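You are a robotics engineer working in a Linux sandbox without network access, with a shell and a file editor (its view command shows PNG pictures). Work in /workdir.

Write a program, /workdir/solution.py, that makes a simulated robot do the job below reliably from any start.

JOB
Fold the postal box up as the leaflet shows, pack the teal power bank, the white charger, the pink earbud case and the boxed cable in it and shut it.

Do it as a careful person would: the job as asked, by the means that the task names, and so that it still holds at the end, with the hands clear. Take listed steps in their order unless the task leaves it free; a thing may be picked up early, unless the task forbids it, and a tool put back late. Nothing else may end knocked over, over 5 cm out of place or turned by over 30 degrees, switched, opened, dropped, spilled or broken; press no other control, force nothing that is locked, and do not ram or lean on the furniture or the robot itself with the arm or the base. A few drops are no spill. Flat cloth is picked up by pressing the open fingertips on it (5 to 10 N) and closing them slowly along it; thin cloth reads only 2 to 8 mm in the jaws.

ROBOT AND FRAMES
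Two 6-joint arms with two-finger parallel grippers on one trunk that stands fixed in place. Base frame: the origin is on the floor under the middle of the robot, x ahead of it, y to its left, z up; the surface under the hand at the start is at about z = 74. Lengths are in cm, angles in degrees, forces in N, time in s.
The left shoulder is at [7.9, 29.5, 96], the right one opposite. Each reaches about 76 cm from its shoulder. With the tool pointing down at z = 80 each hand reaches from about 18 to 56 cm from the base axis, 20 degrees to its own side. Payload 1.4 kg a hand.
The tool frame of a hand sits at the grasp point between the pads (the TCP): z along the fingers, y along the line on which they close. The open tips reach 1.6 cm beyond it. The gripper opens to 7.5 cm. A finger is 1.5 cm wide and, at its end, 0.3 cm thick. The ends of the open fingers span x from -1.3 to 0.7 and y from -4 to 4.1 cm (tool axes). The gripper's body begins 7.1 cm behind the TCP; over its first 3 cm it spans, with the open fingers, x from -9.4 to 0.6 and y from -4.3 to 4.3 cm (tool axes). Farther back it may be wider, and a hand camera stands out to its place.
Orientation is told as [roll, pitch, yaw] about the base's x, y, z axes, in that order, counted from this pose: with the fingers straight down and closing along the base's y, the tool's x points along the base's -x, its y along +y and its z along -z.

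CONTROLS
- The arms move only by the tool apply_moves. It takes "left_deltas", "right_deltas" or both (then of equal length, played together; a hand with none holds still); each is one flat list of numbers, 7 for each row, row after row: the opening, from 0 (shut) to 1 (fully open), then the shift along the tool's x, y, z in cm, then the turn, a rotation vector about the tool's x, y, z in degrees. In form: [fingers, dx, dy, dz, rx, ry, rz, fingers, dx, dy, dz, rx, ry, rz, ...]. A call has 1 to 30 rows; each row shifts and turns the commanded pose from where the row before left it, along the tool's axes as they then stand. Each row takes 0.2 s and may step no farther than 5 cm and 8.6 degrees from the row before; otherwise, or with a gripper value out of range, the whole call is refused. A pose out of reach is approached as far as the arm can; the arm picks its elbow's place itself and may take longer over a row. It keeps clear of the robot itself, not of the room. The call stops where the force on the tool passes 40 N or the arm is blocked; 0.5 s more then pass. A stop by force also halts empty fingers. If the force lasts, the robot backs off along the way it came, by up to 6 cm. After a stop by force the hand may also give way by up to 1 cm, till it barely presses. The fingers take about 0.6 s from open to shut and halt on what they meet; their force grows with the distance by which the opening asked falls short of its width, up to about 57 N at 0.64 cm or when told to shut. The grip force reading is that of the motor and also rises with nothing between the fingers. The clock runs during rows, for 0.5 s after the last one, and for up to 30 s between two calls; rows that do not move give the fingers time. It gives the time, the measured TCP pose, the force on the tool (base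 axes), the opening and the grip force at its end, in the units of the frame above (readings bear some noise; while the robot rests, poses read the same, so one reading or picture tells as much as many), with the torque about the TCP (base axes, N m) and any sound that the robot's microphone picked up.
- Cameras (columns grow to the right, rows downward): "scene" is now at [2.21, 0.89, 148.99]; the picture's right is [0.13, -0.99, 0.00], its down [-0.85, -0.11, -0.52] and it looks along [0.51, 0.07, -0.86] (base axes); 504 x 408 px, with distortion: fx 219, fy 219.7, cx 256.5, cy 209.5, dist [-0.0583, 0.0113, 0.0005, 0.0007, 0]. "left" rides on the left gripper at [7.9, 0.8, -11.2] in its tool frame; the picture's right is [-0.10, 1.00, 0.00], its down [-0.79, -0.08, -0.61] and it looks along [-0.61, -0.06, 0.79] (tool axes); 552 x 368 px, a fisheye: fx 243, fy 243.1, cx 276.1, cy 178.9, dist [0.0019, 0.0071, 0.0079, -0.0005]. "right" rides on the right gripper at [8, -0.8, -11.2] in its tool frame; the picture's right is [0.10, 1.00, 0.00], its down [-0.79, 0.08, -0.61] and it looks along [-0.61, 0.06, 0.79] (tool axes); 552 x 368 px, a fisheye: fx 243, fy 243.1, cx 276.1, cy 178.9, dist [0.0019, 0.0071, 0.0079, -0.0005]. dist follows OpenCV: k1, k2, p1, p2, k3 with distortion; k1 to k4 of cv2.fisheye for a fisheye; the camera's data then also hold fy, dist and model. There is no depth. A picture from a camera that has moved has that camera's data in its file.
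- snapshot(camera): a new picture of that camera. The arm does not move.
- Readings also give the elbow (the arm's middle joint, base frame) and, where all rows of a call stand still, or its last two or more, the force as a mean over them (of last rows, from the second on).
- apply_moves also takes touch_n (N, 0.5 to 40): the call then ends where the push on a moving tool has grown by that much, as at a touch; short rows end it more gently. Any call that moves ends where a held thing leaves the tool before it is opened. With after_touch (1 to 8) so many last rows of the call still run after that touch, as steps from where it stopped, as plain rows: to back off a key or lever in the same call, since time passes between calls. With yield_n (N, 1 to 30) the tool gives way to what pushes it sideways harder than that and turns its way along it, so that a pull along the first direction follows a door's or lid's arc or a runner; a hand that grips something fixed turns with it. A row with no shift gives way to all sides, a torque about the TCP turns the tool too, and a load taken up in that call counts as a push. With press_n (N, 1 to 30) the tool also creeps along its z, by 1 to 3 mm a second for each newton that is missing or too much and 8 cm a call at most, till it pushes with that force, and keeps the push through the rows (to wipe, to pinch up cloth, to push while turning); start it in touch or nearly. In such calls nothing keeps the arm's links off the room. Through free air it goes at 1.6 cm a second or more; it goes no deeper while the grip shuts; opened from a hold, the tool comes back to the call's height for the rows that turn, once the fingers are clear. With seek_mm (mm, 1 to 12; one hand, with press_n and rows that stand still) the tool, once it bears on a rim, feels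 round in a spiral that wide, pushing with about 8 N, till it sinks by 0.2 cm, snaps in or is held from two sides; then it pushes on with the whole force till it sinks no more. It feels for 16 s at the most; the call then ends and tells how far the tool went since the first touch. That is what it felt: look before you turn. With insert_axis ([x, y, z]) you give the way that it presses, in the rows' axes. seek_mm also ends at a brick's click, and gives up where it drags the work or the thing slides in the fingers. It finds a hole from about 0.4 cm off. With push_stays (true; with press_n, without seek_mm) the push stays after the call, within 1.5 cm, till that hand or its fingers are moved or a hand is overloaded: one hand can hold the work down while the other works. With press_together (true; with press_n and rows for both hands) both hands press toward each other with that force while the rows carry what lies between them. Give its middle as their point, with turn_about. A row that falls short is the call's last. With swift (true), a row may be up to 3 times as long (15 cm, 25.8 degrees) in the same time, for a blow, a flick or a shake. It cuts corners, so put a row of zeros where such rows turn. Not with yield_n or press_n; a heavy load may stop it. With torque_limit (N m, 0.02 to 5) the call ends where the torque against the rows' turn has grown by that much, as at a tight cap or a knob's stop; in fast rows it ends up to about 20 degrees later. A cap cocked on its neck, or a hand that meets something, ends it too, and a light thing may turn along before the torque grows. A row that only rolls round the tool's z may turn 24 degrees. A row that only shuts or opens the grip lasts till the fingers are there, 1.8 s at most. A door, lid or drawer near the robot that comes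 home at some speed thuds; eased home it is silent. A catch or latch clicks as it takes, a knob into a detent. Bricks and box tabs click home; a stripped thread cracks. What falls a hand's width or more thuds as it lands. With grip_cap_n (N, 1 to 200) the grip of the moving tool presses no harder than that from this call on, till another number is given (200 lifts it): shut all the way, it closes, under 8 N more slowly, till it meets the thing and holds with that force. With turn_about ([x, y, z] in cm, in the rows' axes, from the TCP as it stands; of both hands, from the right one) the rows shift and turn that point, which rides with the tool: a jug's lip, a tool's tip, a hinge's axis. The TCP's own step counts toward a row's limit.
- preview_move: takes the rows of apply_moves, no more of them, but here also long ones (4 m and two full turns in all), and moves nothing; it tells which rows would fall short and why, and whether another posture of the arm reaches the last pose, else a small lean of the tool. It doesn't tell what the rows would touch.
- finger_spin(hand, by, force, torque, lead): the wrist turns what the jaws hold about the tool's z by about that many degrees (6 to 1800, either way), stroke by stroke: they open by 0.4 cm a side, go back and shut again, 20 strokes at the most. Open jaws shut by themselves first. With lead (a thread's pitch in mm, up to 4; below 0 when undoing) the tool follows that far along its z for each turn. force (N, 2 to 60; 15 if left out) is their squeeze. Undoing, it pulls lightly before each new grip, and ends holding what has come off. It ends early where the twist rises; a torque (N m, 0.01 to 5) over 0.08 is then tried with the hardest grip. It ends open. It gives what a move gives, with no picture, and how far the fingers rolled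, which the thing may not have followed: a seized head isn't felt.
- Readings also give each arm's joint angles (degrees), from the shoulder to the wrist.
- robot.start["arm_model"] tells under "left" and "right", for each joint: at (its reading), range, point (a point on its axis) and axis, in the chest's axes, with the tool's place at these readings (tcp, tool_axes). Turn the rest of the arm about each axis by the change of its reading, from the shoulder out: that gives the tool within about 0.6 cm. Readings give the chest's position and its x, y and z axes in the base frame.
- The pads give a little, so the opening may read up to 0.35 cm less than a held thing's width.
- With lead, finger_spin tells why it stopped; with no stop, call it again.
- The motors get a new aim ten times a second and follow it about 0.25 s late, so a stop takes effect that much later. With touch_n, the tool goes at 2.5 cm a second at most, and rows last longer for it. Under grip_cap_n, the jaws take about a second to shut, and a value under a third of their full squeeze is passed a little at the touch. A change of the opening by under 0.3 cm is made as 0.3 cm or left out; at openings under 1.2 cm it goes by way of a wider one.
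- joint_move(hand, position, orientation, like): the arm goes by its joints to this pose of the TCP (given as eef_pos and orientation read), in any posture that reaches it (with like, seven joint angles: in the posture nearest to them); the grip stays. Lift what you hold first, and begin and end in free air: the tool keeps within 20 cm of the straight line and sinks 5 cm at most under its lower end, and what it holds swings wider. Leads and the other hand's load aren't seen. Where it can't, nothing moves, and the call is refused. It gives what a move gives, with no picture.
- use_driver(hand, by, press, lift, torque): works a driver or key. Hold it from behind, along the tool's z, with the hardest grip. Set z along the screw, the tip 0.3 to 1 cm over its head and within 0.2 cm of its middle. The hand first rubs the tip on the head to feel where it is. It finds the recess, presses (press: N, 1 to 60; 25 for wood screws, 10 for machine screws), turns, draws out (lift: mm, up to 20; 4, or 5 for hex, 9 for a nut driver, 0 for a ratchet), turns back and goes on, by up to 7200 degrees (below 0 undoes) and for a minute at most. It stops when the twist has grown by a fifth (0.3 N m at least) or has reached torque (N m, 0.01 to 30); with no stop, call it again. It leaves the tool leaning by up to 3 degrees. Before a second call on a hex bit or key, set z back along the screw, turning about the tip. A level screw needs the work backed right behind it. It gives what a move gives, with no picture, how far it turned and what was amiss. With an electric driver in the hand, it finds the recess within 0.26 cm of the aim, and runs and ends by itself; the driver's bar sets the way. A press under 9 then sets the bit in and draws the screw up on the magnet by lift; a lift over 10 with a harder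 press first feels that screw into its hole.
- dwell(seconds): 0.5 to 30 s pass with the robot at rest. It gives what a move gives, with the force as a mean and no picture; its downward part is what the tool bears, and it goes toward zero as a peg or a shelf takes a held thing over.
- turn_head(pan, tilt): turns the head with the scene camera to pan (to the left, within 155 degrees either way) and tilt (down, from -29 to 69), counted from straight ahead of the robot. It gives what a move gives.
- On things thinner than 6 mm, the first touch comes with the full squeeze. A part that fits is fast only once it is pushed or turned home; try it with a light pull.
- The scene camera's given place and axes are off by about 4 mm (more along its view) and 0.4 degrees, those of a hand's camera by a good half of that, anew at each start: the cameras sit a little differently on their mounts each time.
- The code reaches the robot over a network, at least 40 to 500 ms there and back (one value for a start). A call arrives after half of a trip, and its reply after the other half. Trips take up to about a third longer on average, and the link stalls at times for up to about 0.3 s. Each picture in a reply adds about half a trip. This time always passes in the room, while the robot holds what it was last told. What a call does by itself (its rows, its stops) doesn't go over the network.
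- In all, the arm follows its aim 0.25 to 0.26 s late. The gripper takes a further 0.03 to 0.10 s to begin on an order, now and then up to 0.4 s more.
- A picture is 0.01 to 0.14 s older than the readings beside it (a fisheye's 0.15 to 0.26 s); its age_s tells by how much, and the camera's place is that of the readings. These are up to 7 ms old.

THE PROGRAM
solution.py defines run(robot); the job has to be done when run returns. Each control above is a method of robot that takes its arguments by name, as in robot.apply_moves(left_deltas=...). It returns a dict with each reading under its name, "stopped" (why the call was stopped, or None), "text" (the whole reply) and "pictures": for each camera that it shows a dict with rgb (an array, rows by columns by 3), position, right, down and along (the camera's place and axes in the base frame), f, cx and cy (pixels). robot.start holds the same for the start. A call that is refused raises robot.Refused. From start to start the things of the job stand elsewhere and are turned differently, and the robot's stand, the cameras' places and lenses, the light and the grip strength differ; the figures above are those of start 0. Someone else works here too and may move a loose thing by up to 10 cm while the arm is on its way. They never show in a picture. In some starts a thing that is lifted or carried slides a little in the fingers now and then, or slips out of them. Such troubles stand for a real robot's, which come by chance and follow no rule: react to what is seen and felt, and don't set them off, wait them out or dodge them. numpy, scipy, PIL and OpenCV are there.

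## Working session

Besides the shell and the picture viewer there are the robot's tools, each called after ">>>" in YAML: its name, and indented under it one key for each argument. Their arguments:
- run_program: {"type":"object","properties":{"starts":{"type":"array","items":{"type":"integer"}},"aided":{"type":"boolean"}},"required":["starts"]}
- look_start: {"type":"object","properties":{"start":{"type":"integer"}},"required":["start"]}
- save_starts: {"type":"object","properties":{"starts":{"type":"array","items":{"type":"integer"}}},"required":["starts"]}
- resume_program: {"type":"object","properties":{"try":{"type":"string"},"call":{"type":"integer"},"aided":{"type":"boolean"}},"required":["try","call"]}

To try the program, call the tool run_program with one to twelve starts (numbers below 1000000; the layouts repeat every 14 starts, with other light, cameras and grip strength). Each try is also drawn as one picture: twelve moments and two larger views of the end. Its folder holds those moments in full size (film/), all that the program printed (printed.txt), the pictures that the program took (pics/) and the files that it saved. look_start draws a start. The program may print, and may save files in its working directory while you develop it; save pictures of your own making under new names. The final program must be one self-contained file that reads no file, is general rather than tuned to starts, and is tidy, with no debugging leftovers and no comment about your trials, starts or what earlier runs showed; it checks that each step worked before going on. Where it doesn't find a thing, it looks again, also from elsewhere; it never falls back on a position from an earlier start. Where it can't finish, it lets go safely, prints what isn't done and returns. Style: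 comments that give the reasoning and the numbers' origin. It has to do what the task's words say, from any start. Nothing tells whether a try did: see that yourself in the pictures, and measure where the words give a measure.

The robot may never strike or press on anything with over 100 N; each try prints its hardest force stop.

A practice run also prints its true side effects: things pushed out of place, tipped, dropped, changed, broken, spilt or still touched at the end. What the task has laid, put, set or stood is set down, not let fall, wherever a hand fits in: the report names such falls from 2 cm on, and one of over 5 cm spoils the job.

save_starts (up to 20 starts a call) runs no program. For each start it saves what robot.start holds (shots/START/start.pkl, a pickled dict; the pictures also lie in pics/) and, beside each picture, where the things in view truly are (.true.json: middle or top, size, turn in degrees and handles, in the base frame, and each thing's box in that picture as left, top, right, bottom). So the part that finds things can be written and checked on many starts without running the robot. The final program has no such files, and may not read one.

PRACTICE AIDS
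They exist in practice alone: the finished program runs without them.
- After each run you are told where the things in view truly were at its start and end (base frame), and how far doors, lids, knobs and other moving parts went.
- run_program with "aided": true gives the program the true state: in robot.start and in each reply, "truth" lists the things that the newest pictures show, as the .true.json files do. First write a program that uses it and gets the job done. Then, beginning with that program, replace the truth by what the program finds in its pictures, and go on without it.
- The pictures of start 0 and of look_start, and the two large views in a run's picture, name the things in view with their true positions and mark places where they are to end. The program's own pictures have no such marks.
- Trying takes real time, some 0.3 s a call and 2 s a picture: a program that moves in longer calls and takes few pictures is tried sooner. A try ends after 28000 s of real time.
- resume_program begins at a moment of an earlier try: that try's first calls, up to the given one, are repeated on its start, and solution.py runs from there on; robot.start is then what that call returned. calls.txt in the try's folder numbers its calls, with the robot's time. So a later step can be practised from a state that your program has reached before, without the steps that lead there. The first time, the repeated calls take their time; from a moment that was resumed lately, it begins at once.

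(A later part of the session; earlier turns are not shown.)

View /workdir/tmp/o.png

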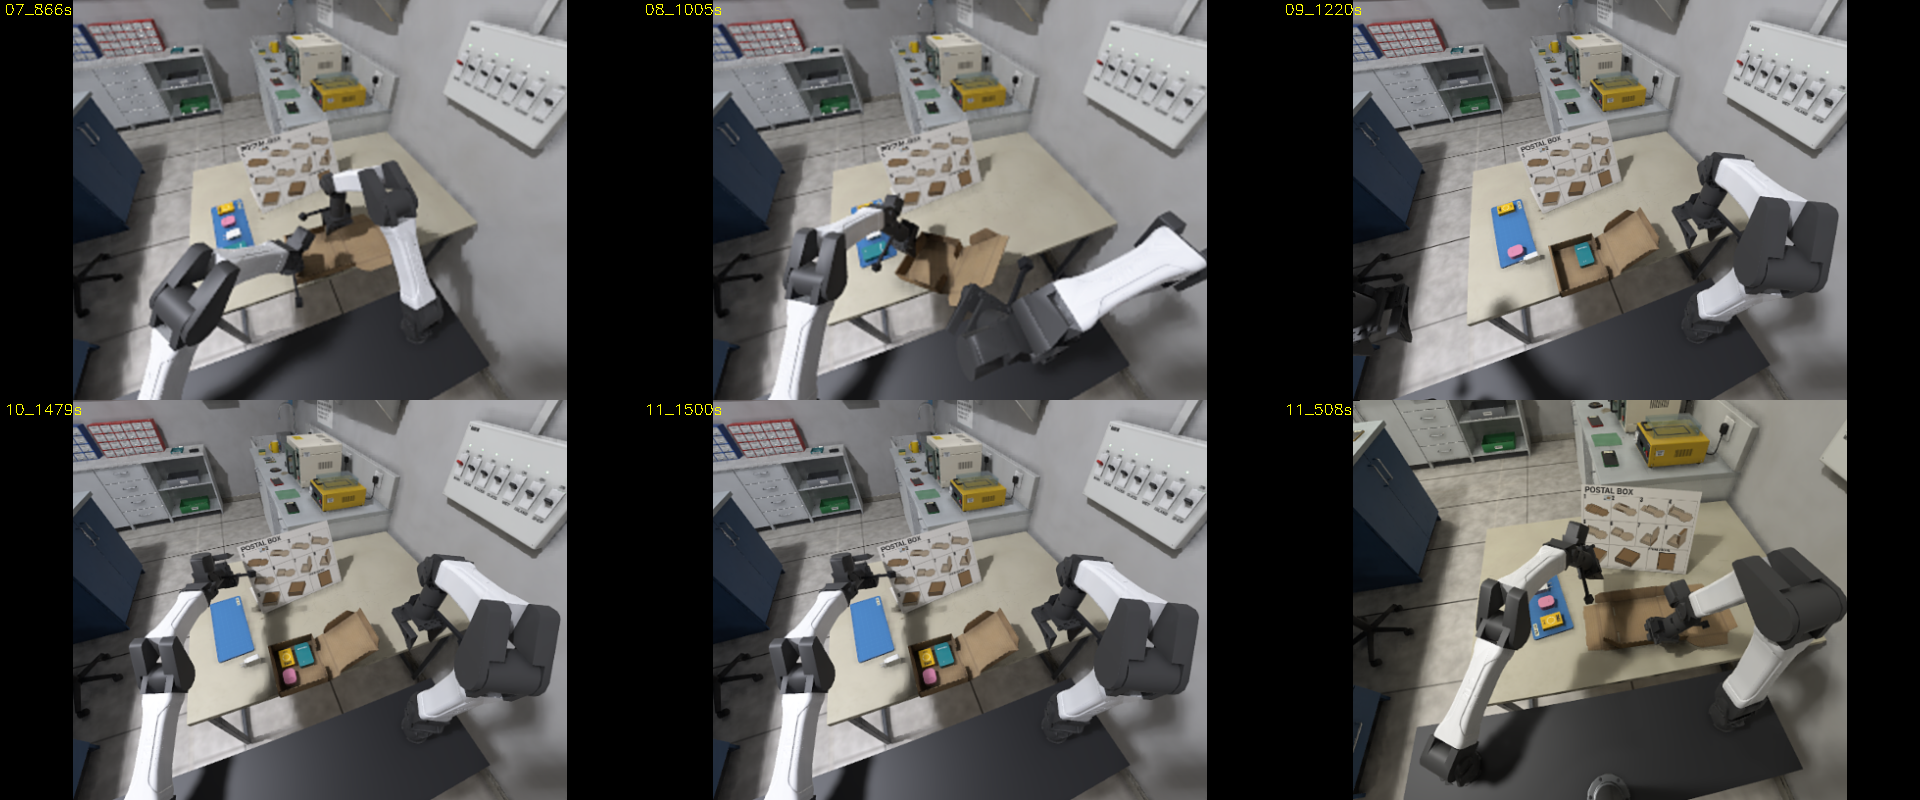

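```bash
cd /workdir && awk '/== back call/{f=1} /== far wing/{f=0} f' runs/110_start28/detail.txt | cut -c1-170; echo; awk '/== tuck/{f=1} /== shut/{f=0} f' runs/110_start39/detail.txt | grep -v " NO " | cut -c1-130 | head -70; grep -h -B1 -A1 "STOP bear" runs/110_start{34,39}/detail.txt | cut -c1-330
```

```text
== back call 565
  v47 r c568 0.84 at 41.5,-11.5,0 t1 err[-0.1 -0.   0.3] [-0.1 -4.2 -2.1] [-0.2  0.1  0.1] back wall -2/0
   STOP raise_back<fold_back<run stopped in row 5 (right hand): force 40 N 
under -1,-1,0 | 0?,0? | 90,90 [-1.  0.  0.] [-0. -1.  2.] [41.6, -11.2] 1 11
up 0,0?,0? | 0?,0? | 90,90 [-0.  0.  0.] [ 0. -0.  1.] [41.6, -11.4] 0 1
  v48 r c585 0.89 at 41.5,-11.5,0 t0 err[-0.1 -0.1  0.4] [-0.  -4.4 -2.1] [-0.2  0.1  0.2] back wall -5/0 lid 5/0
== back call 585
  v49 r c588 0.83 at 41.5,-11.4,0 t1 err[-0.1  0.   0.3] [-0.3 -4.3 -2.1] [-0.2  0.   0.1] back wall -3/-1
under -2,-1,0 | 0,0 | 90?,90? [ 1. -2. -0.] [2. 0. 0.] [41.4, -11.1] 1 11
up 91,23,2 | 0,0 | 90?,90? [ 1. -1.  1.] [-1.  2. -2.] [41.6, -11.3] 0 
  v50 r c603 0.84 at 41.7,-11.4,0 t-0 err[0.1 0.  0.5] [ 0.  -4.6 -2. ] [-0.2  0.   0.2] back wall 37/37

== tuck call 715
tuck 0 to 100 (1, 70) 4
  v60 r c720 0.73 at 40.1,-8.2,-0 t2 err[0.4 0.2 0.9] [-0.3 -3.3 -2. ] [-0.  -0.1  0.1] back wall 38/31
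  closed 0.2
  v61 r c730 0.80 at 39.1,-8.2,0 t-0 err[-0.1 -0.6 -1. ] [ 0.9 -2.3 -4.4] [ 0.1 -0.1  0.2] tuck 50/50
== stock call 733
  v62 l c736 0.93 at 39.2,-8.2,1 err[-0.  -0.7 -0.5] [ 1.1  1.8 -0.6] [ 0.1  0.5 -0.5]
   item teal  [0.84, 0.84] [68.7  9.2 74.7] 89 [68.8, 9.2, 75.7] 268 
   item white [0.65, -0.34, 0.27] [61.  10.4 74.7] 90 [60.8, 9.4, 75.7] 268 
   item pink  [0.79] [53.6  9.9 74.7] 84 [53.5, 9.8, 75.7] 268 
   item boxed [0.77] [45.7 10.3 74.7] 85 [45.5, 10.1, 75.6] 268 
   item boxed [0.81] [45.6 10.2 74.7] 89 [45.5, 10.1, 75.6] 268 
  v66 l c749 0.81 at 39.4,-7.9,1 err[ 0.2 -0.4 -0.4] [ 1.9  1.7 -0.6] [ 0.1  0.5 -0.5]
== stock call 756
  v67 l c759 0.90 at 39.3,-8.1,1 err[ 0.1 -0.6 -0.2] [ 1.1  1.9 -0.6] [ 0.1  0.5 -0.4]
   item boxed [0.97] [43.1 -4.7 74.3] -1 [42.9, -4.1, 75.2] -1 
   item teal  [0.84, 0.83] [68.8  9.2 74.7] 89 [68.8, 9.2, 75.7] 268 
   item white [0.67, -0.32] [61.  10.5 74.7] 90 [60.8, 9.4, 75.7] 268 
   item pink  [0.78] [53.6  9.9 74.7] -92 [53.5, 9.8, 75.7] 268 
   item pink  [0.78] [53.5  9.9 74.7] 88 [53.5, 9.8, 75.7] 268 
  v71 l c772 0.90 at 39.4,-8.2,1 err[ 0.2 -0.7 -0.3] [ 1.3  1.8 -0.6] [ 0.1  0.5 -0.5]
== stock call 778
  v72 l c781 0.90 at 39.2,-8.3,1 err[-0.  -0.8 -0.4] [ 0.9  1.9 -0.6] [ 0.1  0.5 -0.4]
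   item pink  [0.8] [35.7 -4.3 74.3] 0 [35.6, -3.8, 75.3] 0 
   item boxed [0.86] [43.2 -4.8 74.3] -3 [42.9, -4.1, 75.2] -1 
   item teal  [0.85, 0.85] [68.8  9.2 74.7] -93 [68.8, 9.2, 75.7] 268 
   item white [0.65, -0.3, 0.22] [61.  10.4 74.7] 90 [60.8, 9.4, 75.7] 268 
   item white [0.55] [61.1 10.  74.7] 90 [60.8, 9.4, 75.7] 268 
== stock call 790
  v76 l c793 0.91 at 37.0,-9.5,10 err[ 0.2 -0.5 -0.7] [ 1.1  1.4 -1.2] [ 0.2  0.5 -0.5]
   item pink  [0.86] [33.  -6.3 74.3] 11 [32.6, -5.9, 75.3] 10 
   item boxed [0.91] [40.5 -5.5 74.3] 188 [39.8, -5.0, 75.2] 9 
   item teal  [0.83, 0.83] [68.9  9.3 74.7] 88 [68.8, 9.2, 75.7] 268 
   item white [0.66, -0.28, 0.27] [48.7 11.3 74.7] 84 [48.3, 9.9, 75.7] 268 
   item white [0.63] [48.6 11.1 74.7] 86 [48.3, 9.9, 75.7] 268 
  v80 l c807 0.82 at 36.7,-9.7,11 err[-0.1 -0.7 -0.4] [ 1.7  1.4 -0.6] [ 0.1  0.5 -0.6]
   touch
== stock call 813
  v81 l c818 0.87 at 36.9,-9.6,11 err[ 0.1 -0.6 -0.1] [ 1.2  1.3 -0.7] [ 0.1  0.5 -0.5]
   item white [0.56, 0.08] [ 33.  -13.4  74.3] 99 [32.8, -13.9, 75.3] -79 
   item pink  [0.79] [33.  -6.4 74.3] 8 [32.6, -5.9, 75.3] 10 
   item boxed [0.88] [40.4 -5.6 74.3] 8 [39.8, -5.0, 75.2] 9 
   item teal  [0.83, 0.84] [68.9  9.3 74.7] 88 [68.8, 9.2, 75.7] 268 
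   item teal  [0.79, 0.79] [69.   8.7 74.7] 89 [68.8, 9.2, 75.7] 268 
== stock call 829
  v85 l c832 0.87 at 36.9,-9.6,11 err[ 0.1 -0.6 -0. ] [ 1.3  1.4 -0.6] [ 0.1  0.5 -0.5]
   item white [0.55, 0.33] [ 33.  -13.4  74.3] -80 [32.8, -13.9, 75.3] -79 
   item pink  [0.79] [32.9 -6.3 74.3] 9 [32.6, -5.9, 75.3] 10 
   item boxed [0.9] [40.4 -5.5 74.3] 188 [39.8, -5.0, 75.2] 9 
   item teal  [0.9, 0.89] [53.2 10.2 74.7] 86 [52.9, 10.0, 75.7] 266 
   item teal  [0.81, 0.81] [53.1 10.2 74.7] 85 [52.9, 10.0, 75.7] 266 
  v89 l c846 0.79 at 36.9,-9.6,11 err[ 0.1 -0.6 -0.2] [ 1.9  1.8 -0.5] [ 0.1  0.5 -0.6]
== stock call 852
  v90 l c855 0.86 at 36.8,-9.8,11 err[ 0.  -0.8 -0.3] [ 1.3  1.2 -0.6] [ 0.1  0.5 -0.6]
   item teal  [0.87, 0.86] [ 41.3 -12.4  74.3] 191 [40.7, -11.7, 75.3] 11 
   item white [0.56] [ 32.9 -13.5  74.3] -78 [32.8, -13.9, 75.3] -79 
   item pink  [0.79] [32.8 -6.5 74.3] 8 [32.6, -5.9, 75.3] 10 
   item boxed [0.87, -0.32] [40.4 -5.7 74.3] 9 [39.8, -5.0, 75.2] 9 
  v10 r c109 0.82 at 43.8,-15.2,3 err[-0.4  1.2 -0.2] [-0.4  3.9  0.5] [-0.1  0.  -0. ] near side 40/35
   STOP bear<lift_flap<stroke stopped in row 1 (right hand): force 40 N 
near side from 40.0 d3.2 z0.1 r-2: S-2 w7.5 N12 r-2: S0 w7.0 r-2: S0 w7.0 r-2: S0 w6.7~43; r-2: S1 w6.3 N8 peak 40
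--
  v33 r c425 0.79 at 39.6,-15.2,5 err[-0.3  1.1  0.9] [-0.2  3.6  0.5] [-0.1  0.1  0. ] far side 36/36
   STOP bear<lift_flap<stroke stopped in row 1 (right hand): force 40 N 
far side from 36.3 d3.0 z0.2 r-2: S0 w7.5 r-2: S0 w7.0 N12 r-2: S0 w7.0 r-2: S1 w6.7~40; r-2: S2 w6.3 N7 peak 36
--
  v15 r c189 0.93 at 40.2,-17.7,-2 err[ 0.6  0.1 -0.1] [ 1.8 -1.2 -4.4] [ 0.1 -0.1  0.1] near side 40/38
   STOP bear<lift_flap<stroke stopped in row 1 (right hand): force 40 N 
near side from 39.9 d3.2 z0.2 r-2: S-2 w7.5 N11 r-2: S0 w7.0 r-2: S0 w7.0 N18 r-2: S2 w6.7~43; r-2: S4 w6.4~47; r-2: S3 w6.1~52; r-2: S2 w5.7 N4 peak 40
```

```bash
cd /workdir && wc -l src/*.py && cat src/a_geom.py src/c_move.py
```

```text
   105 src/a_geom.py
   469 src/b_see.py
   185 src/c_move.py
   220 src/d_crease.py
   264 src/k_job.py
   380 src/m_fold.py
   160 src/p_pack.py
    70 src/t_run.py
   157 src/y_dev.py
  2010 total
import copy
import re

import cv2
import numpy as np
from scipy import ndimage
from scipy.spatial import distance
from scipy.spatial.transform import Rotation

# ---------------------------------------------------------------- geometry

X, Y, Z = np.eye(3)
TABLE = 74.0            # height of the work surface, as the task gives it
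TIP = 1.6               # the fingertips reach this far beyond the TCP
SPAN = 7.5              # full opening of the gripper
DOWN = np.diag([-1., 1., -1.])      # tool axes at orientation [0, 0, 0]
SHOULDER = {'left': np.array([6., 30., 96.]), 'right': np.array([6., -30., 96.])}


def sin(deg):
    return np.sin(np.radians(deg))


def cos(deg):
    return np.cos(np.radians(deg))


def unit(v):
    return v / np.maximum(np.linalg.norm(v, axis=-1, keepdims=True), 1e-9)


def turn(vector):
    """Rotation matrix of a rotation vector given in degrees."""
    return Rotation.from_rotvec(vector, degrees=True).as_matrix()


def turn_of(matrix):
    return Rotation.from_matrix(matrix).as_rotvec(degrees=True)


def wrist(hand, p, R):
    """The wrist's centre, from the first joint's axis (lengths from arm_model)."""
    return p - 16.63 * R[:, 2] - 4.4 * R[:, 0] - SHOULDER[hand]


def joints(hand, p, R):
    """Joint angles for a tool pose, the reach that the arm has left (cm), and each joint's
    line as a point and an axis."""
    side = 1 if hand == 'right' else -1
    w, z = wrist(hand, p, R), R[:, 2]
    out = unit(w * [1, 1, 0])
    across = np.cross(Z, out)
    pitch = np.degrees(np.arctan2(z @ out, z[2])) % 360
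    sway = np.degrees(np.arcsin(np.clip(z @ across, -1, 1)))
    x, h = w @ out - 2 - 7.38 * sin(pitch), w[2] - 7.38 * cos(pitch)
    upper, fore, far = 26.4, 25.22, np.hypot(x, h)
    bend = np.degrees(np.arccos(np.clip((far**2 - upper**2 - fore**2) / (2 * upper * fore), -1, 1)))
    lift = np.degrees(np.arctan2(x, h) - np.arctan2(fore * sin(bend), upper + fore * cos(bend)))
    front = cos(pitch) * out - sin(pitch) * Z
    roll = np.degrees(np.arctan2(front @ R[:, 1], front @ R[:, 0]))
    angles = [side * np.degrees(np.arctan2(w[1], w[0])), lift, bend + 13.75,
              pitch - lift - bend - 13.75, 90 - side * sway, -side * roll]
    points = [0 * Z, 2 * out, (2 + upper * sin(lift)) * out + upper * cos(lift) * Z, (2 + x) * out + h * Z, w, w]
    return np.array(angles), upper + fore - far, (SHOULDER[hand] + points, np.array([Z, across, across, across, front, z]))


def pushing(hand, p, R, point, force):
    """The pose to ask for so that the soft arm stays at (p, R) while its `point` exerts `force`."""
    points, axes = joints(hand, p, R)[2]
    torques = np.sum(axes * np.cross(point - points, force), axis=1) / 100
    # degrees per N m, from the lag of the readings behind the command under load
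    spins = axes * (torques * [0.16, 0.14, 0.17, 1.9, 1.9, 1.9])[:, None]
    return p + np.radians(np.cross(spins, p - points).sum(axis=0)), turn(spins.sum(axis=0)) @ R


def ease(hand, p, R):
    """Degrees between a pose and the nearest joint limit; negative if out of reach."""
    q, spare, _ = joints(hand, p, R)
    if spare <= 0:
        return 5 * spare
    return min(np.min(q - [-148, -88, 14, -88, 2, -118]), np.min([173, 118, 175, 88, 178, 118] - q))


# Balls that stand for an arm where the robot keeps the two apart, fitted to preview_move's
# answers: link (0 forearm, 1 wrist, 2 hand), centre in that link's axes, radius.
BALLS = np.array([(0, -2.8, 5.6, 2, 1.9), (0, -8, 0, 4, 3.5), (0, 1.7, 0, -1.1, 4.7), (1, -5.4, 0, -3.1, 3.2),
                  (1, 0.4, 0, 6.7, 3.4), (1, -1.9, 0, -0.4, 3.6), (2, -4.7, 0, -15.1, 3.3), (2, -8, 0, -9.6, 2.6),
                  (2, -6.7, 5.3, -9, 1.2), (2, -6.7, -5.3, -9, 1.2), (2, -2.6, 0, -6.3, 2.8), (2, 0, 0, 0.5, 1.3),
                  (2, 8.5, 0, -12, 2), (2, 3.9, 0, -12, 1.2)])


def balls(hand, p, R):
    points, axes = joints(hand, p, R)[2]
    links = [(points[k], np.c_[a, axes[1], np.cross(a, axes[1])])
             for k in (3, 4) for a in [unit(points[k] - points[k - 1])]] + [(p, R)]
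    return np.array([links[int(b[0])][0] + links[int(b[0])][1] @ b[1:4] for b in BALLS])


def gap(one, other):
    """Room (cm) between an arm's balls and the other arm's, the robot's table-high base and
    the arm's own post; the last two are fitted like the balls, but only to 2 cm."""
    x, y, z = one.T
    base = np.hypot(np.maximum(x - 16.8, 0), np.maximum(z - 86.6, 0))
    post = np.hypot(np.hypot(x - 3.8, abs(y) - 30), np.maximum(z - 96, 0)) - 7.3
    return np.min(np.c_[distance.cdist(one, other) - BALLS[:, 4], base - 1, post - 1] - BALLS[:, 4:])

# ---------------------------------------------------------------- the arms

class Trouble(Exception):
    """A step that could not be done."""


class Arms:
    """Moves the hands to true poses. The readings come from the motors and are some degrees
    off, so each hand carries a correction that its camera keeps up to date."""

    def __init__(self, robot):
        self.robot, self.reply = robot, dict(robot.start)
        self.aimed = {hand: self.read(hand) for hand in SHOULDER}
        self.opening = {hand: min(self.get(hand, 'gripper_width'), SPAN) for hand in SHOULDER}
        self.skew = {hand: np.zeros(3) for hand in SHOULDER}     # in the arm's upright plane
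        self.slip = {hand: np.zeros(3) for hand in SHOULDER}
        self.mounts, self.lessons = ({hand: [] for hand in SHOULDER} for _ in range(2))
        self.tints = {camera: [] for camera in ('scene', *SHOULDER)}
        self.clicks, self.adrift = 0, set()

    def get(self, hand, reading):
        return np.array(self.reply[f'{hand}_{reading}'], float)

    def read(self, hand):
        angles = self.get(hand, 'orientation')
        return self.get(hand, 'eef_pos'), Rotation.from_euler('xyz', angles, degrees=True).as_matrix() @ DOWN

    @staticmethod
    def plane(hand, p, R):
        w = wrist(hand, p, R)
        return turn(Z * np.degrees(np.arctan2(w[1], w[0])))

    def true(self, hand, pose=None):
        p, R = pose or self.read(hand)
        return p + self.slip[hand], turn(self.plane(hand, p, R) @ self.skew[hand]) @ R

    def goal(self, hand):
        """The true pose that the hand was last sent to."""
        return self.true(hand, self.aimed[hand])

    def asked(self, hand, p, R):
        """What the motors must read for the hand to be truly at a pose."""
        return p - self.slip[hand], turn(-self.plane(hand, p, R) @ self.skew[hand]) @ R

    def ease(self, hand, p, R, *_):
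        return ease(hand, *self.asked(hand, p, R))

    def room(self, hand, p, R, *_):
        """Like `ease`, with each cm from the robot's other parts counting as 4 degrees."""
        other, pose = ('left' if hand == 'right' else 'right'), self.asked(hand, p, R)
        return min(ease(hand, *pose), 4 * gap(balls(hand, *pose), balls(other, *self.aimed[other])))

    def tip(self, hand):
        p, R = self.true(hand)
        return p + TIP * R[:, 2]

    def limbs(self, hand):
        """Points along an arm, from its shoulder to its fingers."""
        points = joints(hand, *self.read(hand))[2][0]
        return [*np.linspace(points[1], points[2], 5), *np.linspace(points[2], points[3], 5), *balls(hand, *self.read(hand))]

    def view(self, camera):
        self.reply.update(self.robot.dwell(seconds=0.5))    # the picture is older than its pose
        picture = self.robot.snapshot(camera=camera)['pictures'][camera]
        limbs = [point for hand in SHOULDER if hand != camera for point in self.limbs(hand)]
        if camera == 'scene':
            return View(picture, self.tints[camera], limbs)
        tool, mounts = self.read(camera), self.mounts[camera]
        view = View(picture, self.tints[camera], limbs, tool, self.get(camera, 'gripper_width'),
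                    self.plane(camera, *tool) @ self.skew[camera], self.slip[camera])
        mount = view.find_mount() if view.opening > SPAN - 0.2 else None
        if mount is not None:
            mounts.append(mount)
        if mounts:
            view.mount = np.median(mounts, axis=0)
        return view

    def learn(self, hand, view):
        self.skew[hand], self.slip[hand] = self.plane(hand, *view.tool).T @ view.skew, view.slip.copy()
        self.lessons[hand].append((self.skew[hand], self.slip[hand]))

    def recall(self, hand):
        """Go back to the hand's usual correction, so that errors don't pile up from look to look."""
        if self.lessons[hand]:
            self.skew[hand], self.slip[hand] = np.median(self.lessons[hand], axis=0)

    def move(self, paths, step=4.5, angle=8.3, still=0, holding=False, **options):
        """Play lists of (position, axes, opening) waypoints, one list a hand. Gives None,
        or why the move ended early. Unless the hand is `holding` something, the robot's
        notice that a thing has left the jaws is no reason to end: flaps do that."""
        rows, legs_of_rows = {hand: [] for hand in paths}, []
        for k in range(max(map(len, paths.values()))):
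            legs, count = {}, 1
            for hand, path in paths.items():
                p, R, opening = path[min(k, len(path) - 1)]
                # the gripper ignores or rounds up changes under 0.3 cm
                if opening is not None and (abs(opening - self.opening[hand]) > 0.305 or opening == 0):
                    self.opening[hand] = float(np.clip(opening, 0, SPAN))
                p, R = self.asked(hand, p, R)
                legs[hand] = p - self.aimed[hand][0], turn_of(self.aimed[hand][1].T @ R)
                count = max(count, int(np.ceil(np.linalg.norm(legs[hand][0]) / step - 1e-6)),
                            int(np.ceil(np.linalg.norm(legs[hand][1]) / angle - 1e-6)))
            legs_of_rows += [k] * count
            for hand, (shift, spin) in legs.items():
                for _ in range(count):
                    p, R = self.aimed[hand]
                    rows[hand].append([self.opening[hand] / SPAN, *(R.T @ shift / count), *(spin / count)])
                    self.aimed[hand] = p + shift / count, R @ turn(spin / count)
        for hand in paths:
            rows[hand] += [[self.opening[hand] / SPAN, 0, 0, 0, 0, 0, 0]] * still
        for first in range(0, len(rows[hand]), 30):
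            deltas = {hand + '_deltas': [float(x) for row in rows[hand][first:first + 30] for x in row] for hand in rows}
            self.reply.update(self.robot.apply_moves(**deltas, **options))
            self.clicks += sum(line.count('click') for line in self.reply['text'].split('\n') if 'heard' in line)
            short = [line for line in self.reply['text'].split('\n') if 'out of reach' in line]
            why = self.reply['stopped'] or (short[0] if short else None)
            if why:
                # the robot now counts its rows from where the hands have got to
                for hand in paths:
                    self.aimed[hand] = self.read(hand)
                self.adrift.update(paths)
                if 'left the tool' in why and not holding:
                    row = re.search(r'row (\d+)', why)
                    k = legs_of_rows[min(first + int(row[1]) - 1, len(legs_of_rows) - 1) if row else -1]
                    return self.move({hand: path[min(k, len(path) - 1):] for hand, path in paths.items()},
                                     step, angle, still, True, **options)
                stopnote(why)  #D
                return why
        return None

    def settle(self, hand, p, R, opening, lag=0., **options):
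        """Go to a pose in free air, asking for as much more as the soft joints fall short by.
        Gives that extra, which also suits poses near by."""
        for _ in range(3):
            stopped = self.move({hand: [(p + lag, R, opening)]}, step=1.5, **options)
            miss = p - self.true(hand)[0]
            if stopped or np.linalg.norm(miss) < 0.2:
                break
            lag = lag + 0.8 * np.clip(miss, -1, 1)
        return lag

    def shift(self, hand, by, opening=None, **options):
        p, R = self.goal(hand)
        return self.move({hand: [(p + by, R, opening)]}, **options)

    def raised(self, hand, p, R, clear):
        """The pose lifted till both fingertips are `clear` cm over the table; where the arm
        can't do that, the hand tilts its wrist toward the shoulder."""
        tip = p + TIP * R[:, 2]
        for tilt in range(0, 61, 4):
            S = turn(-tilt * self.plane(hand, p, R)[:, 1]) @ R
            q = tip - TIP * S[:, 2] + max(0., TABLE + clear + SPAN / 2 * abs(S[2, 1]) - tip[2]) * Z
            if self.ease(hand, q, S) > 7:
                return q, S
        return q + TIP * (S[:, 2] - R[:, 2]), R

    def route(self, hand, p, R, opening, clear):
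        """Waypoints to a pose that keep the fingertips `clear` cm over the table on the way."""
        ends = [self.raised(hand, *pose, clear) for pose in (self.goal(hand), (p, R))]
        rolls = [joints(hand, *pose)[0][5] for pose in ends]
        if abs(rolls[0] - rolls[1]) > 100:
            # the shortest turn might run into the last joint's stop
            middle = (ends[0][0] + ends[1][0]) / 2
            spin = np.mean(rolls) * (-1 if hand == 'right' else 1)
            ends.insert(1, self.raised(hand, middle, self.plane(hand, middle, DOWN) @ turn(Z * spin) @ DOWN, clear))
        path = [(*ends[0], None)]
        for (p0, R0), (p1, R1) in zip(ends, ends[1:]):
            path += [(*self.raised(hand, (p0 + p1) / 2, R0 @ turn(turn_of(R0.T @ R1) / 2), clear), opening), (p1, R1, opening)]
        return path + [(p, R, opening)]

    def travel(self, hand, p, R, opening, clear=9., **options):
        # After a stop under load the robot's aim differs from the reading by up to 1 cm.
        # A joint move, in free air, names the aim outright.
        if hand in self.adrift and not self.move({hand: [(*self.raised(hand, *self.goal(hand), clear), None)]}):
            self.adrift.discard(hand)
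            position, axes = self.aimed[hand] = self.read(hand)
            try:
                self.reply.update(self.robot.joint_move(
                    hand=hand, position=position.tolist(), like=self.get(hand, 'joint angles').tolist(),
                    orientation=Rotation.from_matrix(axes @ DOWN).as_euler('xyz', degrees=True).tolist()))
            except self.robot.Refused:
                pass
        return self.move({hand: self.route(hand, p, R, opening, clear)}, **options)
```

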